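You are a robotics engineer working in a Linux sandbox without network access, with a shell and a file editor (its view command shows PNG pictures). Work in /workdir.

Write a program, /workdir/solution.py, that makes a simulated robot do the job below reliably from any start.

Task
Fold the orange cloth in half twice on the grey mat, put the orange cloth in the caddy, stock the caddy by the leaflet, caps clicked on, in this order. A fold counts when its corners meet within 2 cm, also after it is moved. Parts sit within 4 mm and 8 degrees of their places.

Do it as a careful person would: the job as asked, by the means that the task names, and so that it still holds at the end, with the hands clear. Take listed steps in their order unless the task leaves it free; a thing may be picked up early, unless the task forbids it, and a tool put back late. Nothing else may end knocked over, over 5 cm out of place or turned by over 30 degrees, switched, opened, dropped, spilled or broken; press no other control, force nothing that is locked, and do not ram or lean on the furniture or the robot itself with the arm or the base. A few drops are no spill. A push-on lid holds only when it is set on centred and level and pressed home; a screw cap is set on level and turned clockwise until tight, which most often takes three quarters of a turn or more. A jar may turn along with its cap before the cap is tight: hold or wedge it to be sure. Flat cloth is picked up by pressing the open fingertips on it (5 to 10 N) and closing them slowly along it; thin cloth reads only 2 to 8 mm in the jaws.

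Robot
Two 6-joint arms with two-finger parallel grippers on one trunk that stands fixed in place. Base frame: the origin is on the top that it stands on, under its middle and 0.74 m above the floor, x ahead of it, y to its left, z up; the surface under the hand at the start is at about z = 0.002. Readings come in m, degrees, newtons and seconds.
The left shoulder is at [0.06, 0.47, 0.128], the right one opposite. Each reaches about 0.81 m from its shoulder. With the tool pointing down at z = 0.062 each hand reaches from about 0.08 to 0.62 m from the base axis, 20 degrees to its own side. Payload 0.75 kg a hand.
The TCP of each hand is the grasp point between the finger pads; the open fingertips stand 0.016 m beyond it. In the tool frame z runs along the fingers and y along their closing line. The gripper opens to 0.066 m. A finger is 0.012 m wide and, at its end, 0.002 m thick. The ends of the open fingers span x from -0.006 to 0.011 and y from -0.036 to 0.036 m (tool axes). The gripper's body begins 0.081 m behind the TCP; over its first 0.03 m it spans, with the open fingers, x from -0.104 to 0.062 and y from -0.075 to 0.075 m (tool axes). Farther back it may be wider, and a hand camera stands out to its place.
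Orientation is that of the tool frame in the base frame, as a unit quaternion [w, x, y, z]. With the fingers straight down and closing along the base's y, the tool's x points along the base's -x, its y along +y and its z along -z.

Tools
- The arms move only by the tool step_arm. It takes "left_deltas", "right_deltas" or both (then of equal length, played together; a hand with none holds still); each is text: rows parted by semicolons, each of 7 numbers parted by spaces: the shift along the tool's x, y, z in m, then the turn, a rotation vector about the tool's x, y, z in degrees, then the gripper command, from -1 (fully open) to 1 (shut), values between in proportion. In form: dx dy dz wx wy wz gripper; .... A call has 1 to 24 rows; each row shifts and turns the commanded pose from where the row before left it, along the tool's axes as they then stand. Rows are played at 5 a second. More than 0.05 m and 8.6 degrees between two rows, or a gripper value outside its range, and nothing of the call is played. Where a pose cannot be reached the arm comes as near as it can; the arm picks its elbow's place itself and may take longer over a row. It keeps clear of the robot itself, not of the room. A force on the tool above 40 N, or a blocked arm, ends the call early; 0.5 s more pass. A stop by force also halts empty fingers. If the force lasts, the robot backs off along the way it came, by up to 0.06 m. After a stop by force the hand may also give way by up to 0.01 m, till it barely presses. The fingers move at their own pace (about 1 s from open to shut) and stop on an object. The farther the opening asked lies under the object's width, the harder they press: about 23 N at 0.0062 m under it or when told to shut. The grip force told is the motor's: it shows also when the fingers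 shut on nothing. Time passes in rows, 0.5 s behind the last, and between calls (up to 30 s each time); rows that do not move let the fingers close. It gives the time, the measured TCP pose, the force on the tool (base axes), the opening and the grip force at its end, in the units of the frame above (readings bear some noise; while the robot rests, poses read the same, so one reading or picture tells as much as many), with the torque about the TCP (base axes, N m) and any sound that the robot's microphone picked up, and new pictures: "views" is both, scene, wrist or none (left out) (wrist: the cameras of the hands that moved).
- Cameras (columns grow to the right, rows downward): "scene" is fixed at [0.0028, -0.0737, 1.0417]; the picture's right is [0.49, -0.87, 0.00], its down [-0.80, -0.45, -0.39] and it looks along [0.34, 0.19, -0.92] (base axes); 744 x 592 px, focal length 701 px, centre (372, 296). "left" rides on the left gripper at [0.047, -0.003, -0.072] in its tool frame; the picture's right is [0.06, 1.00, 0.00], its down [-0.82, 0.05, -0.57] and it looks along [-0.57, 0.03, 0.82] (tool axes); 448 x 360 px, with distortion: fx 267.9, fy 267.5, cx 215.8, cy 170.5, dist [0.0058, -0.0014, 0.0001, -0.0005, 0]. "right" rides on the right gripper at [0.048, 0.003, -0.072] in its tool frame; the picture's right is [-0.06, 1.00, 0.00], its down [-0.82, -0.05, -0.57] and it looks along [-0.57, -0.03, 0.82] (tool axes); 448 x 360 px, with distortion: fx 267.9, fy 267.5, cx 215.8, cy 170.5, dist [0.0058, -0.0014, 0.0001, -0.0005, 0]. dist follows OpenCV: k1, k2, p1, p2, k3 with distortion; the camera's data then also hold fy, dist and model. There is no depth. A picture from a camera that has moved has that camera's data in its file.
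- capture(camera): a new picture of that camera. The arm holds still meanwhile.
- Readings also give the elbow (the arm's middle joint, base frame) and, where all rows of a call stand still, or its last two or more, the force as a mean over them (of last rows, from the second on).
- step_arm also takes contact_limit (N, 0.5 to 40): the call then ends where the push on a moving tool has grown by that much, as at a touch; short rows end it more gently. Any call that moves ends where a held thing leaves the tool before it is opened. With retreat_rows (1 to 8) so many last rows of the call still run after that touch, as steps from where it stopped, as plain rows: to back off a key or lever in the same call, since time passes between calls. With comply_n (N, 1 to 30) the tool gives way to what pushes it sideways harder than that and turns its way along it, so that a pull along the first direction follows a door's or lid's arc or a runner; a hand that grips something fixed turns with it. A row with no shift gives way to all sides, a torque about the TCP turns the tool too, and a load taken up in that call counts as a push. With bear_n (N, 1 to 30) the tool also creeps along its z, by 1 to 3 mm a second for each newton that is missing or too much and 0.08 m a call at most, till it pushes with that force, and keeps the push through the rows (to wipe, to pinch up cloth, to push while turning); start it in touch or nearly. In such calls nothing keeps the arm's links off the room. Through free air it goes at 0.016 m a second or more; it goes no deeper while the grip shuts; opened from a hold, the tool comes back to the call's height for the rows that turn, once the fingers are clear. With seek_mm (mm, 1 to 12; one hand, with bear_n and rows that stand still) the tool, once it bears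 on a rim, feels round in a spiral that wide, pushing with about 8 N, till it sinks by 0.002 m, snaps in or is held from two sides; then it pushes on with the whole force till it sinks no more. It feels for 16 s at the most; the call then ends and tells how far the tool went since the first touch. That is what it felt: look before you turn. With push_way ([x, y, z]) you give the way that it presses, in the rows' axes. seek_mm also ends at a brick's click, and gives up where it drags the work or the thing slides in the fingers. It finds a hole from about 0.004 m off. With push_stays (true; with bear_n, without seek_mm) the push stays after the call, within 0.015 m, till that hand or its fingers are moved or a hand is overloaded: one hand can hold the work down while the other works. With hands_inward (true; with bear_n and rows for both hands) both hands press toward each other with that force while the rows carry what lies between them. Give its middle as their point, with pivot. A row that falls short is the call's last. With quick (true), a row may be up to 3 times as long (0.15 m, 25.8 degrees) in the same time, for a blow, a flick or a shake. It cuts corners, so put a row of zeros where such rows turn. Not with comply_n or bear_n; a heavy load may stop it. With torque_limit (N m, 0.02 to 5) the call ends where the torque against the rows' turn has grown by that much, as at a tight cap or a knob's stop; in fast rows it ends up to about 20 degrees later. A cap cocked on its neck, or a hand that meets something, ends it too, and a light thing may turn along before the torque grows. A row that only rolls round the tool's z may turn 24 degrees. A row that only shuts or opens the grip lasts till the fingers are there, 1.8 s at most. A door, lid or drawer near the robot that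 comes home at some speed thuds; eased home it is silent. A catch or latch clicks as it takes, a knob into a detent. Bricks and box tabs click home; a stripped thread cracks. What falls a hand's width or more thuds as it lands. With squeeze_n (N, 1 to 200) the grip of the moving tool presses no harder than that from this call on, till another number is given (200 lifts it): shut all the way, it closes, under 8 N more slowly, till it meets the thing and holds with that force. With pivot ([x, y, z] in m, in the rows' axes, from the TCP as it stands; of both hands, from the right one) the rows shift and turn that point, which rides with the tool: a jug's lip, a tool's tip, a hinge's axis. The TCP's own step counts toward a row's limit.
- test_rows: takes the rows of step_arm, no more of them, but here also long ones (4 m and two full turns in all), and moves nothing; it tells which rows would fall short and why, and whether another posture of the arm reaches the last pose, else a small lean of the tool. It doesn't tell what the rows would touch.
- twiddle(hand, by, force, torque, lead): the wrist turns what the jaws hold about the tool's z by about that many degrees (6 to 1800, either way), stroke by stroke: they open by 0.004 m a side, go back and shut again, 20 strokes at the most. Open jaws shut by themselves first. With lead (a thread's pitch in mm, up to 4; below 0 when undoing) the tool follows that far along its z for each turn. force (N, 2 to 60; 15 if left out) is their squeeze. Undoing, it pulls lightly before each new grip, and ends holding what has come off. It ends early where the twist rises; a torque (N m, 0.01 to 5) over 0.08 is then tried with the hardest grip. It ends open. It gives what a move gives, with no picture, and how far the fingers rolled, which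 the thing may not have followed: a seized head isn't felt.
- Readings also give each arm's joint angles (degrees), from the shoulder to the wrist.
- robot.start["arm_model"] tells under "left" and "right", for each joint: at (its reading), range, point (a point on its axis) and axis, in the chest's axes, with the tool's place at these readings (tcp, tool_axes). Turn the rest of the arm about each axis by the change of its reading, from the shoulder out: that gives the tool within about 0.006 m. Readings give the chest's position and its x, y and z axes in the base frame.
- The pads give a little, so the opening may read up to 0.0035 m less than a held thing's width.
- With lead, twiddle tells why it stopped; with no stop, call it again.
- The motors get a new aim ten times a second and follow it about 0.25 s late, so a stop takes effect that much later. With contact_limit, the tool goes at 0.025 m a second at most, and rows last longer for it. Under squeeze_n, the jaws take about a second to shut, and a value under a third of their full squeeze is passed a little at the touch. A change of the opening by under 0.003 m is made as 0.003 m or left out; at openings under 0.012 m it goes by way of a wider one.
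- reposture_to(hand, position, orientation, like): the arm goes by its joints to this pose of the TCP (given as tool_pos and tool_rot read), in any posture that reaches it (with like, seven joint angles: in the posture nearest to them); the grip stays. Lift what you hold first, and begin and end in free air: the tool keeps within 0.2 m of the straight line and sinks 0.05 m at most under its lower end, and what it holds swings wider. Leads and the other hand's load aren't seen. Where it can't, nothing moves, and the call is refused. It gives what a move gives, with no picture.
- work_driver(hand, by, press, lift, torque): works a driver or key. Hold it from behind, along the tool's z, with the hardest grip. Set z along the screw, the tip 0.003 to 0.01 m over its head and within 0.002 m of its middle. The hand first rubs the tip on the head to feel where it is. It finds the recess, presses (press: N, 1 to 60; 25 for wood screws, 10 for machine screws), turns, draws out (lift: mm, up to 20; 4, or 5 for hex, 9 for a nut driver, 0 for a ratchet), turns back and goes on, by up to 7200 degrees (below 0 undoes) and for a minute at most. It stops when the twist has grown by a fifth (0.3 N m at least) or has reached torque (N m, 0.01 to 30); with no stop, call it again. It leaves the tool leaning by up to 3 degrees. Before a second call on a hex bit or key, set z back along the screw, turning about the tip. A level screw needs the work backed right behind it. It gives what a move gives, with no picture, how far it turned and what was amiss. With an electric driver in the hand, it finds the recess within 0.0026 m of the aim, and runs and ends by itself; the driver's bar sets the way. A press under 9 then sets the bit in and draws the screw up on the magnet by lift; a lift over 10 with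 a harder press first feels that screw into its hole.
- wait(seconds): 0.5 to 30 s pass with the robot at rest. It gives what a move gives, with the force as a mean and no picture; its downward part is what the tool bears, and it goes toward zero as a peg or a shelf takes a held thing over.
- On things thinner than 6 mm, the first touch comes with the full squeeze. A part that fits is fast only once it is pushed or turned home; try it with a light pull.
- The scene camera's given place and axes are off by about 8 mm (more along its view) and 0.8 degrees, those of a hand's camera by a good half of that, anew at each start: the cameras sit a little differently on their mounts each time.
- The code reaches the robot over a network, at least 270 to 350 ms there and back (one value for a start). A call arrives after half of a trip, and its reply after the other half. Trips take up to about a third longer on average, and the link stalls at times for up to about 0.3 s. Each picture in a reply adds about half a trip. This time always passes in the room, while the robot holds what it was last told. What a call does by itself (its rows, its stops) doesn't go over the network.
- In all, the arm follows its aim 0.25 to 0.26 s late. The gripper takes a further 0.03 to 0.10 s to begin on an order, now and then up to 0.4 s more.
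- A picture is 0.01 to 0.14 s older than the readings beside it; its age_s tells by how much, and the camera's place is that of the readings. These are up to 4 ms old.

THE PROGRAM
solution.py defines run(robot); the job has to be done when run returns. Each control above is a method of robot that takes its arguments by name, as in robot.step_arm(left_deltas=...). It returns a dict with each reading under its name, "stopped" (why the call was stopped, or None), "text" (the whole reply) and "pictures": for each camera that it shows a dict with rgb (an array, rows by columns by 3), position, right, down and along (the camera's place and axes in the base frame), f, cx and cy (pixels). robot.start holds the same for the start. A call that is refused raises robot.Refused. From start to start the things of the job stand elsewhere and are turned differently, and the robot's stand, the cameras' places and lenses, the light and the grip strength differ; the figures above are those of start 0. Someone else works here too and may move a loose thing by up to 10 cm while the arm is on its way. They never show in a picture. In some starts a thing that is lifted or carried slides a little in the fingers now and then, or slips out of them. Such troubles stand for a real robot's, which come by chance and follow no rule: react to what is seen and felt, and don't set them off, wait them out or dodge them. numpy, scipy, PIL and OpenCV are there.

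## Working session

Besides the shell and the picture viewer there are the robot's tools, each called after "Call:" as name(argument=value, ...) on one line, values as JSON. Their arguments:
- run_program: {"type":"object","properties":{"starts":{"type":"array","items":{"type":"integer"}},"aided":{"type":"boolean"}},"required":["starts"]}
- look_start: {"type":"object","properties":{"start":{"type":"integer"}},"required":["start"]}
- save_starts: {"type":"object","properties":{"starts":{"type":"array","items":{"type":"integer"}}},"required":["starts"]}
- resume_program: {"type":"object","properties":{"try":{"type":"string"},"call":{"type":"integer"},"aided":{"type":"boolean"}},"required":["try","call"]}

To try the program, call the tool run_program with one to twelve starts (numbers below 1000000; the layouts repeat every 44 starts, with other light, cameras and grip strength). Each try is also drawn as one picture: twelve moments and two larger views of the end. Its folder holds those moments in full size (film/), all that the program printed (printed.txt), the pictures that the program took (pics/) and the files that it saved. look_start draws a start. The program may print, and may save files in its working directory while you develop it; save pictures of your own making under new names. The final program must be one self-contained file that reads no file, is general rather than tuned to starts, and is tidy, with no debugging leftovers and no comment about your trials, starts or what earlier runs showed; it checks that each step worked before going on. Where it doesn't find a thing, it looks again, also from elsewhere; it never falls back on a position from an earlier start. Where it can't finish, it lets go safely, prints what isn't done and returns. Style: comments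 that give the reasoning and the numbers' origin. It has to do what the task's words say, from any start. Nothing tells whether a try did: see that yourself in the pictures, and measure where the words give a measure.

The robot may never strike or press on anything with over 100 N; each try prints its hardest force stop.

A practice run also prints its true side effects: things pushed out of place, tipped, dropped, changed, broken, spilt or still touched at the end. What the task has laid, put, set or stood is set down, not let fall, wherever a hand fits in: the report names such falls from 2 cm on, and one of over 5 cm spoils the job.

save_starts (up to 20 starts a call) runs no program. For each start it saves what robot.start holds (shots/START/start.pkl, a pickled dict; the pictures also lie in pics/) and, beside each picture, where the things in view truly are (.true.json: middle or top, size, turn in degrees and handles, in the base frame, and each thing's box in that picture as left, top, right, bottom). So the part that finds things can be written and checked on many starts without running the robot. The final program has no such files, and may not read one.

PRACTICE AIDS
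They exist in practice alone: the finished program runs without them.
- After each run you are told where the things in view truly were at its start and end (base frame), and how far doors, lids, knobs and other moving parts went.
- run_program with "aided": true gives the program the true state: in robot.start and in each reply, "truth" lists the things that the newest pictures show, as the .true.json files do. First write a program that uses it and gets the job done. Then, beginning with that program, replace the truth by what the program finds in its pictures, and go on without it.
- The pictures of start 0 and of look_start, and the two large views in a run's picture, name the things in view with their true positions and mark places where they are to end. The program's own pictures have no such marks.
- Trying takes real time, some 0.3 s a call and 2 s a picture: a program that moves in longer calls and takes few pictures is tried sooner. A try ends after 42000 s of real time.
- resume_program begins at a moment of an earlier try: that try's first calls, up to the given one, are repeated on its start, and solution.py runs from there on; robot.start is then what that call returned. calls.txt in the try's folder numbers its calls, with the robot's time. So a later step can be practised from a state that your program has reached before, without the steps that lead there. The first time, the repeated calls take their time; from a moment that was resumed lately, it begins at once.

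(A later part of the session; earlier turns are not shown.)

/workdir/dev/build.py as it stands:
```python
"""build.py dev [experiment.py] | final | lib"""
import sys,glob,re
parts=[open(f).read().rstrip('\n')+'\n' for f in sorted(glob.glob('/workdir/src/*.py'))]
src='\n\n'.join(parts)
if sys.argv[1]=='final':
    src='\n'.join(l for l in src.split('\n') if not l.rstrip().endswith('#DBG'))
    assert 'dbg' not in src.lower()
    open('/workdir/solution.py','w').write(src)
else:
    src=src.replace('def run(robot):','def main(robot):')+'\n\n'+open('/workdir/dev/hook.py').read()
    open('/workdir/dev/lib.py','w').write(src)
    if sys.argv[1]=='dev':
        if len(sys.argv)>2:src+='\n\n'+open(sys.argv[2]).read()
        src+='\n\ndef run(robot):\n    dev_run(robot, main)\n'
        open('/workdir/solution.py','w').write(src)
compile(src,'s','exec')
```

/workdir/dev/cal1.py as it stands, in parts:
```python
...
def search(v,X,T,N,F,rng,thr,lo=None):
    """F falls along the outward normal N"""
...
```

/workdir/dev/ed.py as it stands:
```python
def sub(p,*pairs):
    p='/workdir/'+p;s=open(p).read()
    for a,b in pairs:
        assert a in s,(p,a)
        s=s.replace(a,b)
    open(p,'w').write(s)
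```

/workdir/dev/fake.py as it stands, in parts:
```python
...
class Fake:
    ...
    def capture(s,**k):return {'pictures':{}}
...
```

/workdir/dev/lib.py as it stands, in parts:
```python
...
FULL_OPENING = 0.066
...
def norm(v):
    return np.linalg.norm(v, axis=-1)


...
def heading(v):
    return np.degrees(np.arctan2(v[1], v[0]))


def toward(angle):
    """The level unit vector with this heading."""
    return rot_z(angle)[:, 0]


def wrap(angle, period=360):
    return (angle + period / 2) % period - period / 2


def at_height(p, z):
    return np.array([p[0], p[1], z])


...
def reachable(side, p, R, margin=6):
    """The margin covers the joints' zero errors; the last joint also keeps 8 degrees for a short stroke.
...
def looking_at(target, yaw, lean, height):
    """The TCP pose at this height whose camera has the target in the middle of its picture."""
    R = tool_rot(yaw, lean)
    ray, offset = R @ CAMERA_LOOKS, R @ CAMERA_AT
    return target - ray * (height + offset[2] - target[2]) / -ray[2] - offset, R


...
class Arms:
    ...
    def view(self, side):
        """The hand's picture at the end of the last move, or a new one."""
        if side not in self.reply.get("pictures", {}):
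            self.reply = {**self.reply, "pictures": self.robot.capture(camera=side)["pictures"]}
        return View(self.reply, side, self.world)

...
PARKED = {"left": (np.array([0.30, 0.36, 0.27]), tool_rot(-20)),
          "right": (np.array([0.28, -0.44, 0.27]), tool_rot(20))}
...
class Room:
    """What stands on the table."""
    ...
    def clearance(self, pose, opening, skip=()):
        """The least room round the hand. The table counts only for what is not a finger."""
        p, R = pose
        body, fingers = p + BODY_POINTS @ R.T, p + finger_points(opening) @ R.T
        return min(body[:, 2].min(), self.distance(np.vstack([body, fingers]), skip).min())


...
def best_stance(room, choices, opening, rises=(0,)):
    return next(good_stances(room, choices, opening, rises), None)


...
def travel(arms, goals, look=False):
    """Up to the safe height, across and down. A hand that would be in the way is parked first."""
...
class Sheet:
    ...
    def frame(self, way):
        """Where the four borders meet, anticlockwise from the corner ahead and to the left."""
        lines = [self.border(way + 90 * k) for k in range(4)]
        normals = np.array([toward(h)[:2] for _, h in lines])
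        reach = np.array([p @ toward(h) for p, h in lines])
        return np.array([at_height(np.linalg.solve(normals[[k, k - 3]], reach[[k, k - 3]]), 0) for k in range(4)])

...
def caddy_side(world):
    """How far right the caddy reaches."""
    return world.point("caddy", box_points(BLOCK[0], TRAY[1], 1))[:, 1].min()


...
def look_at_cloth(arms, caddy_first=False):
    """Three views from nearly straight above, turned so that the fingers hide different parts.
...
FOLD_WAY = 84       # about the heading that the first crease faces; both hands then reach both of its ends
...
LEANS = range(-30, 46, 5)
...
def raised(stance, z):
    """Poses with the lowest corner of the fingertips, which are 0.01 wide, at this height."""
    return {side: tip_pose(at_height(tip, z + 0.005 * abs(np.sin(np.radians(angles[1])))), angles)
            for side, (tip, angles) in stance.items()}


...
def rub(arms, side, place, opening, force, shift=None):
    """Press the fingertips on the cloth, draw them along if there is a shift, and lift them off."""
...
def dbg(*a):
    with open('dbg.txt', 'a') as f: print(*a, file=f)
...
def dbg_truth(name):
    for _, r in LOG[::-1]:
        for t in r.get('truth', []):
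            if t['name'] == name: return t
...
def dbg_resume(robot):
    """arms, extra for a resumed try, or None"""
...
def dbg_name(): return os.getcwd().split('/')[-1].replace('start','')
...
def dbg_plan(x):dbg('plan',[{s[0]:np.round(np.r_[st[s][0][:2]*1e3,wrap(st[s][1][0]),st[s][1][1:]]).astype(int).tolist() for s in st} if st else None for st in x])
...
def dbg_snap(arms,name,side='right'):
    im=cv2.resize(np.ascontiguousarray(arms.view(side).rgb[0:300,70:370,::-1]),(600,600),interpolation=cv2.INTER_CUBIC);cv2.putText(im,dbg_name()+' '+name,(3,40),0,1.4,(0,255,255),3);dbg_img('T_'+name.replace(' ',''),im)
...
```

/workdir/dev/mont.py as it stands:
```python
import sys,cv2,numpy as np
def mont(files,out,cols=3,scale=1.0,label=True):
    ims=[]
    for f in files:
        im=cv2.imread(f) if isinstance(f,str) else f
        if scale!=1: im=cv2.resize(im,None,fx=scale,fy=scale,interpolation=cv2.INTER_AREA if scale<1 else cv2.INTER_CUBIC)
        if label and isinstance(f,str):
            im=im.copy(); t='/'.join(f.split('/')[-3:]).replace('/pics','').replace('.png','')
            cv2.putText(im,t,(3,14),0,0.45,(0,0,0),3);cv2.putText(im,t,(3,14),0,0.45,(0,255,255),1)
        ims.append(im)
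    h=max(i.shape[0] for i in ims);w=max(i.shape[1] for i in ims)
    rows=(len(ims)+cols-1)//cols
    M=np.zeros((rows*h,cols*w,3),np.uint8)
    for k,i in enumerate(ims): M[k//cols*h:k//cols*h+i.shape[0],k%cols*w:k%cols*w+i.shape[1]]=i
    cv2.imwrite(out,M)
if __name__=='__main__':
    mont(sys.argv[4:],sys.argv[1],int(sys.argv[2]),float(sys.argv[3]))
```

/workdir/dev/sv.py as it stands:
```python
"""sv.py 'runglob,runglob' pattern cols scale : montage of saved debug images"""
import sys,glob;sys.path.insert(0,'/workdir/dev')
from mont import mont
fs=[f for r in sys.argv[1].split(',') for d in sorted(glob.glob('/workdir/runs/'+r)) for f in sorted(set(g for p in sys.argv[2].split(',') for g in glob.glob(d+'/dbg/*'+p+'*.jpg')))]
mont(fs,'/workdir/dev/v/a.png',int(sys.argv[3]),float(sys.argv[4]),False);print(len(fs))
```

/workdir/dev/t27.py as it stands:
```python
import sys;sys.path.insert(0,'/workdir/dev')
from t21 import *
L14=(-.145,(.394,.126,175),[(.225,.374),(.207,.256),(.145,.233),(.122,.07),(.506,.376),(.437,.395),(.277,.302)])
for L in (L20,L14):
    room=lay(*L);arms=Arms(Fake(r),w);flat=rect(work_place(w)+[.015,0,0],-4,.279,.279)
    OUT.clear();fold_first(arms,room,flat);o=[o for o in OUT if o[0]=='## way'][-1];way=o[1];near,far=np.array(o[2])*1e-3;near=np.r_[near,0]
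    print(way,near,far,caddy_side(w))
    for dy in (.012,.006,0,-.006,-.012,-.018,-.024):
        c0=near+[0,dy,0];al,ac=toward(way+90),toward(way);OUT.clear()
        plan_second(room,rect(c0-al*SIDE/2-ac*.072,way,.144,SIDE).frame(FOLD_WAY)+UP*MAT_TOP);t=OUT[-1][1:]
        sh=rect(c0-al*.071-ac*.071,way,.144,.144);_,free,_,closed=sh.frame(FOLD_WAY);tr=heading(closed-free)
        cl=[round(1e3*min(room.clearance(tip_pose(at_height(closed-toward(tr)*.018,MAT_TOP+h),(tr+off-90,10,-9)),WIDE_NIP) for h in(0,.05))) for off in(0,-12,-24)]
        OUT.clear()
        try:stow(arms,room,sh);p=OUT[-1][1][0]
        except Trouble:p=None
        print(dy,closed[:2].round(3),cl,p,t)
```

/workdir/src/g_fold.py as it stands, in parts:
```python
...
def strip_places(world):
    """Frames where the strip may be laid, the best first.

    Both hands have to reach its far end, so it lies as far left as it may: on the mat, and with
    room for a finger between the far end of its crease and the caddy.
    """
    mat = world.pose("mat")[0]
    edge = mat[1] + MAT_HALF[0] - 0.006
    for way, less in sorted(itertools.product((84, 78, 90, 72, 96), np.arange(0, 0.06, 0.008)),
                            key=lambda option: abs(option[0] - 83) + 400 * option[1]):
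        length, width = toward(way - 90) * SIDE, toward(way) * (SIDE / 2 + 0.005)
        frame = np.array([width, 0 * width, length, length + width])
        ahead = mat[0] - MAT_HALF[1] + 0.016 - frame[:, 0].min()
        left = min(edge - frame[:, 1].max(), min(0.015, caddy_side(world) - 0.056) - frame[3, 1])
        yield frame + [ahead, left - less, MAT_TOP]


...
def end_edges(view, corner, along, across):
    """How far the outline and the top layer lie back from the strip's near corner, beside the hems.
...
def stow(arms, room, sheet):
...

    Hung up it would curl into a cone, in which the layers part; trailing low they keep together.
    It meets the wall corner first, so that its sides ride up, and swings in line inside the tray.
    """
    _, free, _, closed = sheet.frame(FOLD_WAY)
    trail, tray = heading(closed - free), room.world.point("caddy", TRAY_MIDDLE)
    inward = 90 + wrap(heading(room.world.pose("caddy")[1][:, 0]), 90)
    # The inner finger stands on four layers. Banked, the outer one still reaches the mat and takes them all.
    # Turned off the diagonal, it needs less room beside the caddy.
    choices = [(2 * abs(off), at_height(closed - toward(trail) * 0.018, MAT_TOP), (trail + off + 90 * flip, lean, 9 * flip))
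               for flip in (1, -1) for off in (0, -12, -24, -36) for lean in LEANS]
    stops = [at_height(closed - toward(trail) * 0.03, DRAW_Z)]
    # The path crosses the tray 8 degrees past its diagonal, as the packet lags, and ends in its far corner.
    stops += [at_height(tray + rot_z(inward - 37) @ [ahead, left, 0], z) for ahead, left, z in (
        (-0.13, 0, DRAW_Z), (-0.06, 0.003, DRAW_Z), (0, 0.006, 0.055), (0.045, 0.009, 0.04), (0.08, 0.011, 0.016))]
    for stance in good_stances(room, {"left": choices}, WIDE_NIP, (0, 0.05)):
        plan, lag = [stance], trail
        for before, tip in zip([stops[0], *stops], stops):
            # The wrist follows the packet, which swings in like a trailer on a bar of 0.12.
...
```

```bash
cd /workdir && cat > /tmp/e2.py <<'EOF'
import sys;sys.path.insert(0,'/workdir/dev')
from ed import sub
sub('src/g_fold.py',
('caddy_side(world) - 0.056)','caddy_side(world) - 0.068)'),
('''    room for a finger between the far end of its crease and the caddy.''','''    room for a hand's open finger between its crease and the caddy.'''),
('''    # Turned off the diagonal, it needs less room beside the caddy.
    choices = [(2 * abs(off), at_height(closed''','''    # Turned off the diagonal, it takes a poorer hold but needs less room beside the caddy.
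    choices = [(5 * abs(off), at_height(closed'''),
('for off in (0, -12, -24, -36) for lean in LEANS]','for off in (0, -9, -18, -27, -36) for lean in LEANS]'),
)
EOF
python /tmp/e2.py; cat > dev/x60.py <<'EOF'
ORDER=[None]
def layers(arms,tag):
    arms.robot.capture(camera='scene');t=dbg_truth('orange cloth');c=np.array(t['own_corners']);d=c.mean(0)-t['centre'];h=heading(d)
    if ORDER[0] is None:ORDER[0]=np.argsort(c[:,2])
    x=np.c_[c@toward(h+45),c@toward(h-45),c[:,2]][ORDER[0]]*1e3
    dbg('LAY',tag,'h%d'%wrap(h+180),'m%d'%norm(x[:,None]-x).max(),str((x-x[0])[1:].round().astype(int).tolist()).replace(' ',''))
def main(robot):
    arms, extra = dbg_resume(robot); room=Room(arms.world)
    sheet=look_at_cloth(arms,True); layers(arms,dbg_name())
    _, free, _, closed = sheet.frame(FOLD_WAY); h=heading(free-closed); u,v=toward(h+45),toward(h-45)
    for k in range(3):
        arms.jaws['left']=FULL_OPENING
        poses=(looking_at(at_height(free-u*.008-v*.02,.012),heading(-u)+t,0,.085) for t in (0,-15,-30,-45,-60))
        pose=next(p for p in poses if reachable('left',*p) and room.clearance(p,FULL_OPENING)>.012)
        travel(arms,{'left':pose},look=True);dbg_snap(arms,'hem','left')
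        try:dbg('LAY edges',np.round(np.array(end_edges(arms.view('left'),free,u,-v))*1e3,1))
        except Trouble as e:dbg('LAY',e)
        if k==2:break
        st=best_stance(room,{'left':[(0,at_height(free-u*.04-v*.035,.008),(y,0,0)) for y in range(0,360,20)]},0,(0,.05));dbg_plan([st])
        arms.jaws['left']=0;travel(arms,raised(st,.06));rub(arms,'left',st['left'],0,2,u*0.009);travel(arms,PARKED);layers(arms,'rub')
EOF
python dev/build.py dev dev/x60.py
```

```text
(no output)
```

Call:
resume_program(try="157_start108", call=176, aided=true)

```text
start 108: the program ran to its end; ended at 571 s after 33 calls; force stops 0; side effects: none; picture: runs/161_start108/film.png
truly, at the start (base frame, m): orange cloth middle [0.406, -0.162, 0.02], its own corners [[0.323, -0.11, 0.014], [0.352, -0.193, 0.003], [0.465, -0.26, 0.003], [0.397, -0.066, 0.013]], 24% lying open; grey mat top [0.375, -0.145, 0.002], turned -90.0 degrees; caddy top [0.378, 0.129, 0.005], turned 176.0 degrees; red air blower middle [0.444, 0.436, 0.059], turned -68.0 degrees; yellow swab tube middle [0.158, 0.289, 0.039], turned -140.0 degrees; green putty pot middle [0.235, 0.105, 0.022], turned -75.0 degrees; blue bottle cap middle [0.382, 0.44, 0.015], turned -82.0 degrees; black tube cap middle [0.262, 0.422, 0.009], turned -176.0 degrees; green pot lid middle [0.126, 0.128, 0.008], turned 170.0 degrees; leaflet middle [0.632, 0.334, 0.133], turned -88.0 degrees; teal cleaning caddy middle [0.38, 0.16, 0.018], turned 176.0 degrees
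truly, at the end (base frame, m): orange cloth middle [0.385, 0.123, 0.01], its own corners [[0.334, 0.043, 0.011], [0.325, 0.059, 0.018], [0.335, 0.053, 0.017], [0.333, 0.043, 0.008]], 27% lying open; caddy top [0.378, 0.129, 0.005], turned 176.0 degrees; white spray bottle middle [0.226, 0.288, 0.048], turned -45.0 degrees; red air blower middle [0.444, 0.436, 0.059], turned -68.0 degrees; yellow swab tube middle [0.158, 0.289, 0.039], turned -140.0 degrees; green putty pot middle [0.235, 0.105, 0.022], turned -75.0 degrees; blue bottle cap middle [0.382, 0.44, 0.015], turned -82.0 degrees; black tube cap middle [0.262, 0.422, 0.009], turned -176.0 degrees; green pot lid middle [0.126, 0.128, 0.008], turned 170.0 degrees; teal cleaning caddy middle [0.38, 0.16, 0.018], turned 176.0 degrees; red data lead middle [0.233, -0.453, 0.002]; yellow data lead middle [0.33, -0.453, 0.002]; red data plug middle [0.257, -0.545, 0.004], turned 90.0 degrees; yellow data plug middle [0.306, -0.545, 0.004], turned 90.0 degrees; red data plug middle [0.209, -0.545, 0.004], turned 90.0 degrees; yellow data plug middle [0.354, -0.545, 0.004], turned 90.0 degrees
```

Call:
resume_program(try="157_start58", call=183, aided=true)

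```text
start 58: the program ran to its end; ended at 571 s after 28 calls; force stops 1, the hardest at 96 N; side effects: none; picture: runs/162_start58/film.png
truly, at the start (base frame, m): orange cloth middle [0.43, -0.206, 0.019], its own corners [[0.321, -0.177, 0.003], [0.379, -0.245, 0.003], [0.508, -0.305, 0.003], [0.496, -0.087, 0.004]], 39% lying open; grey mat top [0.375, -0.145, 0.002], turned -90.0 degrees; caddy top [0.391, 0.095, 0.006], turned 175.0 degrees; white spray bottle middle [0.225, 0.374, 0.048], turned 158.0 degrees; red air blower middle [0.207, 0.256, 0.059], turned -168.0 degrees; yellow swab tube middle [0.145, 0.233, 0.039], turned -52.0 degrees; green putty pot middle [0.122, 0.07, 0.022], turned -161.0 degrees; blue bottle cap middle [0.506, 0.376, 0.015], turned -136.0 degrees; black tube cap middle [0.437, 0.395, 0.009], turned -132.0 degrees; green pot lid middle [0.277, 0.302, 0.008], turned -104.0 degrees; teal cleaning caddy middle [0.394, 0.126, 0.018], turned 175.0 degrees; leaflet middle [0.644, 0.285, 0.133], turned -90.0 degrees
truly, at the end (base frame, m): orange cloth middle [0.327, 0.277, 0.026], its own corners [[0.332, 0.287, 0.001], [0.267, 0.286, 0.007], [0.277, 0.132, 0.033], [0.275, 0.291, 0.016]], 35% lying open; grey mat top [0.375, -0.145, 0.002], turned -90.0 degrees; caddy top [0.391, 0.095, 0.006], turned 175.0 degrees; white spray bottle middle [0.225, 0.374, 0.048], turned 158.0 degrees; red air blower middle [0.207, 0.256, 0.059], turned -168.0 degrees; yellow swab tube middle [0.145, 0.233, 0.039], turned -52.0 degrees; green putty pot middle [0.122, 0.07, 0.022], turned -161.0 degrees; blue bottle cap middle [0.506, 0.376, 0.015], turned -136.0 degrees; black tube cap middle [0.437, 0.395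, 0.009], turned -132.0 degrees; teal cleaning caddy middle [0.394, 0.126, 0.018], turned 175.0 degrees; red data lead middle [0.233, -0.453, 0.002]; yellow data lead middle [0.33, -0.453, 0.002]; red data plug middle [0.257, -0.545, 0.004], turned 90.0 degrees; yellow data plug middle [0.306, -0.545, 0.004], turned 90.0 degrees; yellow data plug middle [0.354, -0.545, 0.004], turned 90.0 degrees; blue data lead middle [0.427, -0.453, 0.002]
```

```bash
cd /workdir; grep -h "^LAY\|Error\|^plan" runs/{161,162}_*/dbg.txt; python dev/sv.py '161*,162*' T_hem 3 .7
```

```text
LAY 161_108 h51 m21 [[1,-1,1],[-10,-3,8],[-18,6,9]]
LAY edges [11.4 18. ]
plan [{'l': [353, 93, 0, 0, 0]}]
LAY rub h53 m22 [[1,-2,2],[-11,-4,9],[-18,6,10]]
LAY edges [13.6 13.6]
plan [{'l': [353, 93, 0, 0, 0]}]
LAY rub h54 m20 [[0,-1,3],[-10,-4,9],[-17,5,10]]
LAY edges [12.6 12.6]
LAY 162_58 h53 m16 [[-1,1,6],[-12,-10,7],[-3,3,10]]
LAY edges [3.6 5.5]
plan [{'l': [376, 75, 0, 0, 0]}]
LAY rub h55 m16 [[-1,1,6],[-11,-10,7],[-3,2,10]]
LAY edges [-4.4 -2.5]
plan [{'l': [376, 75, 0, 0, 0]}]
LAY rub h40 m269 [[20,-70,-29],[6,12,11],[-69,24,207]]
LAY edges [-18.7 -18.7]
6
```

View /workdir/dev/v/a.png

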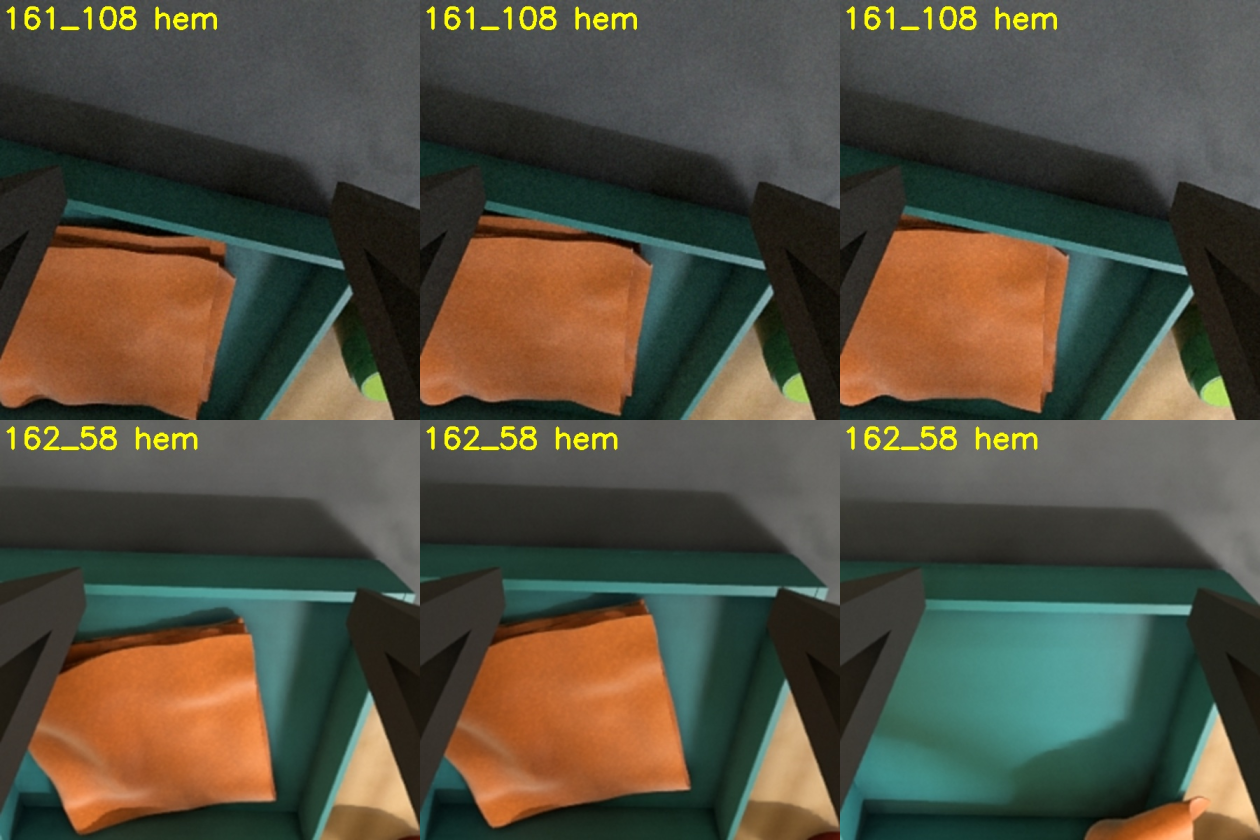

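```bash
cd /workdir && awk '/^LAY edges/{n++} n>=1' runs/162_start58/dbg.txt | cut -c1-330
```

```text
LAY edges [3.6 5.5]
plan [{'l': [376, 75, 0, 0, 0]}]
  7  523 l n22 [0.3776 0.0741 0.0573] e [ 1.5 -0.6 -2.7  0.1  0.1  0.3] F [0.8, 0.1, 1.9] op 0.0006 0.0  
  8  524 l n1 [0.378  0.0751 0.0451] e [ 1.8  0.5  0.1 -0.1 -0.4 -0.1] F [-0.2, -0.3, 2.9] op 0.0006 0.0  
  9  526 l n4 [0.3763 0.0737 0.0208] e [ 0.2 -0.9  0.8 -0.1  0.1  0.1] F [-0.2, 0.0, 1.5] op 0.0006 0.1  
 10  527 l n2 [0.375  0.0741 0.0159] e [-1.1 -0.6 -0.1  0.   0.  -0.1] F [1.6, -0.1, 3.0] op 0.0006 0.1  
 11  528 l n2 [0.3751 0.0752 0.012 ] e [-1.   0.4 -0.   0.3  0.1 -0.1] F [-0.4, -1.5, 2.4] op 0.0006 0.0  
 12  530 l n7 [0.3755 0.0749 0.0061] e [ 0.4 -0.3 -5.9 -0.2 -0.1 -0. ] F [-0.5, -1.2, 6.7] op 0.0008 0.5 {'bear_n': 2, 'push_way': [-0.0023, -0.0047, 1.0]} 
 13  532 l n5 [0.3793 0.0682 0.0064] e [ 2.7  2.3  0.3 -0.1 -0.1 -0.1] F [-4.3, 6.5, 3.1] op 0.0008 0.4 {'bear_n': 2, 'push_way': [0.0003, -0.001, 1.0]} 
 14  534 l n5 [0.3764 0.0673 0.0496] e [-2.8 -1.1 -6.8  0.5  0.3  0.3] F [0.7, -1.3, -3.9] op 0.0006 0.1  
 15  538 l n17 [0.3001 0.3594 0.2531] e [ 2.3 -1.2 -0.9 -0.4 -0.   0. ] F [4.0, -2.5, 2.0] op 0.0006 0.0  
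 15  538 r n17 [ 0.2784 -0.44    0.2501] e [ 0.7  0.8 -3.9  0.1  0.3 -0.1] F [1.2, 0.7, 2.2] op 0.066 0.1  
LAY rub h55 m16 [[-1,1,6],[-11,-10,7],[-3,2,10]]
 17  544 l n23 [ 0.3537 -0.0105  0.0733] e [-3.8  4.6  4.3  0.4  0.  -0.1] F [-4.9, 7.7, -1.1] op 0.066 0.0  
LAY edges [-4.4 -2.5]
plan [{'l': [376, 75, 0, 0, 0]}]
 18  550 l n22 [0.3805 0.0703 0.061 ] e [ 4.3 -4.2  1.  -0.3  0.   0. ] F [0.1, -0.7, 2.6] op 0.0 25.5  
 19  551 l n1 [0.3759 0.0763 0.0414] e [-0.3  1.6 -3.6 -0.  -0.   0.1] F [6.4, -8.0, -1.6] op 0.0 26.4  
 20  553 l n4 [0.3755 0.0747 0.0221] e [-0.6  0.   2.1  0.  -0.1 -0.1] F [0.3, -0.6, 2.9] op 0.0 25.9  
 21  554 l n2 [0.3762 0.0749 0.0154] e [ 0.   0.3 -0.6  0.  -0.1 -0.1] F [0.9, 0.3, 2.4] op 0.0 25.7  
 22  555 l n2 [0.3761 0.0744 0.0109] e [-0.  -0.2 -1.1 -0.1 -0.   0.1] F [0.2, -0.4, 2.6] op 0.0 25.8  
 23  557 l n7 [0.3763 0.0744 0.0031] e [ 0.2  0.  -7.8  0.  -0.   0.1] F [-0.6, 0.3, 9.5] op 0.0 25.8 {'bear_n': 2, 'push_way': [0.0001, 0.0011, 1.0]} 
 24  558 l n5 [0.3771 0.0711 0.0056] e [-0.3  5.8  2.5 -0.7  0.1  0.2] F [3.0, -4.5, 5.0] op 0.0 0.0 {'bear_n': 2, 'push_way': [0.0005, 0.0008, 1.0]} ['stopped in row 2 (left hand): the force on the tool passed its limit at 96 N (the readings are from after the stop); the commanded pose is now the measured one']
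 25  560 l n5 [0.3777 0.0742 0.0554] e [ 0.7  2.8 -0.2  0.7  0.  -0.3] F [1.9, -0.7, -3.4] op 0.0 0.1  
 26  564 l n16 [0.2942 0.3618 0.2522] e [-3.7  1.2 -1.7 -0.4 -0.3  0.5] F [2.5, -0.9, 0.4] op 0.0 0.0  
 26  564 r n16 [ 0.2769 -0.4408  0.255 ] e [-1.   0.   1.  -0.3 -0.2  0. ] F [-1.1, -0.1, -2.9] op 0.066 0.1  
LAY rub h40 m269 [[20,-70,-29],[6,12,11],[-69,24,207]]
 28  570 l n22 [ 0.3577 -0.0163  0.0688] e [ 0.2 -1.2 -0.2  0.4 -0.1 -0.4] F [-5.0, 8.7, -0.4] op 0.066 0.0  
LAY edges [-18.7 -18.7]
```

```bash
cd /workdir && grep -H "passed its limit" runs/*/dbg.txt | awk -F'[/_]' '$2>=100' | sed 's#runs/##; s#/dbg.txt:# #; s/e \[[^]]*\]//; s/push_way[^}]*//; s/(the readings.*//; s/stopped in row//; s/the force on the tool passed its limit//' | cut -c1-210; echo; echo strokes: $(cat runs/1[0-5]?_*/dbg.txt | grep -c "^rel stroked"); cat runs/1[2-5]?_*/dbg.txt | grep " r n7 .*'bear_n': 2" | python -c "
import sys,re,numpy as np
Z=[];F=[]
for l in sys.stdin:
    Z.append(float(re.search(r'\[([^\]]*)\]',l).group(1).split()[2])*1e3);F.append(float(re.search(r'F \[([^\]]*)\]',l).group(1).split(',')[2]))
print(len(Z),np.percentile(Z,[0,5,25,50,75,100]).round(1),np.percentile(F,[0,25,50,75,95,100]))"
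```

```text
142_start91  91  224 l n3 [0.2564 0.2958 0.0176]  F [-1.5, 0.1, 2.2] op 0.0535 1.0  [' 3 (left hand):  at 40 N 
143_start88  96  288 l n18 [0.3414 0.516  0.0419]  F [-2.2, -0.1, 0.9] op 0.0234 28.8  [' 16 (left hand):  at 55 N 
143_start88  97  289 l n5 [0.3481 0.5171 0.05  ]  F [-1.4, -0.2, 0.3] op 0.0234 29.0  [' 3 (left hand):  at 51 N 
143_start88  99  292 l n17 [0.3525 0.5194 0.054 ]  F [-0.4, 0.6, 7.0] op 0.036 0.1  [' 2 (left hand):  at 55 N 
143_start88 346  992 l n3 [0.3141 0.1246 0.0727]  F [-2.2, 3.0, 2.4] op 0.0208 28.9  [' 3 (left hand):  at 40 N 
143_start88 370 1026 l n3 [0.3159 0.1246 0.0728]  F [-2.2, 1.7, 0.1] op 0.0208 29.2  [' 3 (left hand):  at 40 N 
143_start88 450 1141 l n3 [0.3133 0.1254 0.073 ]  F [-2.4, 2.5, 0.0] op 0.0208 29.2  [' 3 (left hand):  at 41 N 
143_start88 459 1154 l n3 [0.3163 0.125  0.073 ]  F [-2.1, 2.4, -0.3] op 0.0208 29.3  [' 3 (left hand):  at 40 N 
143_start88 483 1188 l n3 [0.3161 0.1256 0.0729]  F [-0.9, 2.7, 0.0] op 0.0208 28.8  [' 3 (left hand):  at 40 N 
143_start93  71  249 l n20 [0.2583 0.5243 0.0634]  F [3.0, 3.6, 1.3] op 0.0295 33.0  [' 20 (left hand):  at 55 N 
143_start93  72  250 l n4 [0.2612 0.5224 0.0698]  F [1.0, 0.8, 2.2] op 0.0294 32.8  [' 3 (left hand):  at 48 N 
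143_start93 200  767 l n8 [0.4185 0.5218 0.0769]  F [-1.2, -0.4, 0.3] op 0.0227 32.7  [' 8 (left hand):  at 69 N 
143_start93 201  768 l n6 [0.4213 0.526  0.0776]  F [-3.0, -1.1, -0.3] op 0.0227 33.2  [' 3 (left hand):  at 55 N 
143_start93 203  771 l n11 [0.4256 0.5304 0.0805]  F [-1.6, -0.8, 1.1] op 0.0357 0.1  [' 3 (left hand):  at 62 N 
143_start93 236  877 l n18 [0.4222 0.5536 0.0501]  F [-1.0, -0.5, 0.0] op 0.023 33.3  [' 17 (left hand):  at 49 N 
143_start93 237  878 l n5 [0.4314 0.555  0.0632]  F [-0.3, 1.0, 1.9] op 0.023 32.9  [' 3 (left hand):  at 49 N 
143_start93 273  998 l n18 [0.4104 0.5602 0.0282]  F [-3.1, -0.7, 0.3] op 0.0227 32.8  [' 15 (left hand):  at 40 N 
143_start93 274  999 l n6 [0.4243 0.5559 0.0496]  F [-2.5, -0.2, 0.4] op 0.0227 32.8  [' 4 (left hand):  at 62 N 
143_start93 310 1121 l n18 [0.4234 0.5547 0.0514]  F [-0.5, -0.8, 0.6] op 0.0228 33.2  [' 17 (left hand):  at 49 N 
143_start93 311 1122 l n5 [0.4309 0.5553 0.0639]  F [-1.6, -0.6, -0.3] op 0.0228 32.7  [' 3 (left hand):  at 49 N 
143_start93 364 1264 l n3 [0.3236 0.2192 0.0159]  F [1.4, -1.2, 3.3] op 0.0225 33.0  [' 3 (left hand):  at 41 N 
143_start93 379 1286 l n3 [0.3227 0.2212 0.0158]  F [1.5, -1.9, 3.9] op 0.0225 32.8  [' 3 (left hand):  at 42 N 
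143_start93 387 1297 l n3 [0.3249 0.2197 0.0167]  F [1.3, -1.0, 3.5] op 0.0227 33.0  [' 3 (left hand):  at 41 N 
143_start93 396 1310 l n3 [0.3272 0.2197 0.0169]  F [0.9, -1.4, 3.4] op 0.0227 33.0  [' 3 (left hand):  at 40 N 
143_start93 404 1321 l n3 [0.3246 0.2204 0.016 ]  F [1.8, -0.7, 3.9] op 0.0225 33.4  [' 3 (left hand):  at 42 N 
143_start93 411 1332 l n3 [0.3257 0.2195 0.0162]  F [0.9, -1.3, 3.7] op 0.0225 32.9  [' 3 (left hand):  at 42 N 
143_start93 420 1344 l n3 [0.3279 0.2186 0.019 ]  F [1.6, -1.3, 3.7] op 0.0227 32.7  [' 3 (left hand):  at 40 N 
143_start93 428 1355 l n3 [0.3222 0.2202 0.0158]  F [1.4, -1.7, 3.9] op 0.0225 32.7  [' 2 (left hand):  at 42 N 
143_start93 451 1390 l n3 [0.3194 0.2229 0.0162]  F [0.9, -1.3, 4.0] op 0.0225 32.9  [' 3 (left hand):  at 46 N 
143_start93 460 1403 l n3 [0.3225 0.2195 0.0199]  F [0.4, -0.5, 4.1] op 0.0225 33.0  [' 3 (left hand):  at 42 N 
143_start93 475 1424 l n3 [0.3179 0.2223 0.0158]  F [0.7, -0.4, 2.8] op 0.0225 33.5  [' 3 (left hand):  at 43 N 
143_start93 491 1446 l n3 [0.3186 0.2233 0.0161]  F [1.2, -1.2, 3.4] op 0.0225 33.5  [' 3 (left hand):  at 42 N 
143_start93 500 1459 l n3 [0.3204 0.222  0.0167]  F [1.6, -1.6, 3.7] op 0.0225 33.2  [' 3 (left hand):  at 49 N 
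143_start93 508 1470 l n3 [0.3222 0.2221 0.0161]  F [1.4, -1.3, 4.4] op 0.0225 32.7  [' 3 (left hand):  at 45 N 
143_start99  66  236 l n14 [0.2944 0.5175 0.0595]  F [1.4, -0.4, -4.0] op 0.0 25.2  [' 13 (left hand):  at 40 N 
143_start99 ## LOST bottle pick  13 (left hand):  at 40 N 
143_start99  97  353 l n20 [0.3422 0.558  0.0722]  F [3.8, 0.7, 5.3] op 0.0295 33.1  [' 20 (left hand):  at 48 N 
143_start99  98  355 l n4 [0.3426 0.5575 0.0769]  F [0.0, 0.5, 1.6] op 0.0295 33.2  [' 4 (left hand):  at 52 N 
143_start99 138  512 l n20 [0.3419 0.56   0.0731]  F [2.8, 2.0, 4.3] op 0.0295 33.4  [' 20 (left hand):  at 51 N 
143_start99 139  514 l n4 [0.3416 0.56   0.076 ]  F [0.6, 0.8, 2.1] op 0.0295 32.8  [' 4 (left hand):  at 57 N 
143_start99 177  658 l n20 [0.3413 0.5575 0.0744]  F [1.5, 0.5, 4.9] op 0.0295 33.2  [' 20 (left hand):  at 54 N 
143_start99 178  660 l n4 [0.3411 0.5571 0.0774]  F [0.1, 0.1, 0.6] op 0.0295 32.6  [' 4 (left hand):  at 52 N 
143_start99 391 1272 l n20 [0.2999 0.5142 0.0616]  F [1.2, -1.8, 5.9] op 0.0235 33.1  [' 20 (left hand):  at 60 N 
143_start99 392 1274 l n3 [0.3017 0.5123 0.0678]  F [1.3, -0.8, 4.3] op 0.0235 32.8  [' 3 (left hand):  at 58 N 
143_start99 409 1330 l n20 [0.3007 0.509  0.066 ]  F [-0.3, -0.3, 0.2] op 0.0235 32.8  [' 20 (left hand):  at 63 N 
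143_start99 410 1331 l n4 [0.3042 0.5063 0.0757]  F [0.7, -1.6, 5.0] op 0.0235 33.0  [' 3 (left hand):  at 64 N 
147_start105 240  591 l n5 [0.3357 0.2678 0.0468]  F [-2.4, 2.1, 7.0] op 0.04 8.4  [' 5 (left hand):  at 40 N 
147_start105 348  789 l n2 [0.1763 0.3546 0.0058]  F [1.6, -0.8, -0.6] op 0.0534 0.0  [' 2 (left hand):  at 40 N 
147_start105 ## LOST lid pick  2 (left hand):  at 40 N 
152_start97  69  908 l n21 [ 0.3737 -0.0008  0.2501]  F [-1.0, 2.2, 1.2] op 0.0016 24.4  [' 8 (left hand):  at 40 N 
152_start97 114 1040 l n24 [ 0.276  -0.0238  0.1386]  F [-1.9, 1.1, -2.1] op 0.0 18.7  [' 12 (right hand):  at 40 N 
152_start97 114 1040 r n24 [ 0.292  -0.2166  0.1439]  F [-3.5, -2.9, -0.7] op 0.002 23.7  [' 12 (right hand):  at 40 N 
162_start58  24  558 l n5 [0.3771 0.0711 0.0056]  F [3.0, -4.5, 5.0] op 0.0 0.0 {'bear_n': 2, '} [' 2 (left hand):  at 96 N 

strokes: 111
106 [5.4 5.7 6.1 6.4 6.9 9.1] [1.7   3.7   4.35  5.275 6.2   7.6  ]
```

```bash
cd /workdir && python dev/dups.py | head -3 && python dev/build.py lib && python dev/t27.py | grep "^0 \|^84" && python dev/build.py final && grep -c "dbg\|#DBG" solution.py; python -c "import solution; print('ok')"; wc -l solution.py; rm -rf dev/src_163; cp -r src dev/src_163; md5sum solution.py
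cat > dev/judge.py <<'EOF'
"""judge.py 'x,y,z x,y,z ...' : largest distance between corners"""
import sys,ast,numpy as np
for a in sys.argv[1:]:
    c=np.array(ast.literal_eval(a))*1e3;d=c[:,None]-c
    print('3D %.1f  level %.1f'%(np.linalg.norm(d,axis=-1).max(),np.linalg.norm(d[...,:2],axis=-1).max()))
EOF
```

```text
dups []
unused []
Trouble unused methods []
84 [ 0.216 -0.011  0.   ] [ 0.493 -0.04 ] 0.02832884634310942
0 [ 0.358 -0.025] [17, 23, 31] {'l': [344, -37, -51, 10, -9]} ([-6, 35, -10], '16/-33 9/-34 1/-34 -2/-33 -3/-33 -2/-25 R 39/-3')
84 [ 0.216 -0.046  0.   ] [ 0.493 -0.075] -0.007239911536234017
0 [ 0.358 -0.06 ] [19, 24, 33] {'l': [344, -72, -51, 20, -9]} ([-6, 30, -15], '11/-34 4/-34 -3/-33 -7/-33 -8/-33 -7/-25 R 39/-3')
0
ok
2674 solution.py
04ec9d097ef259620c659a1d0587c439  solution.py
```

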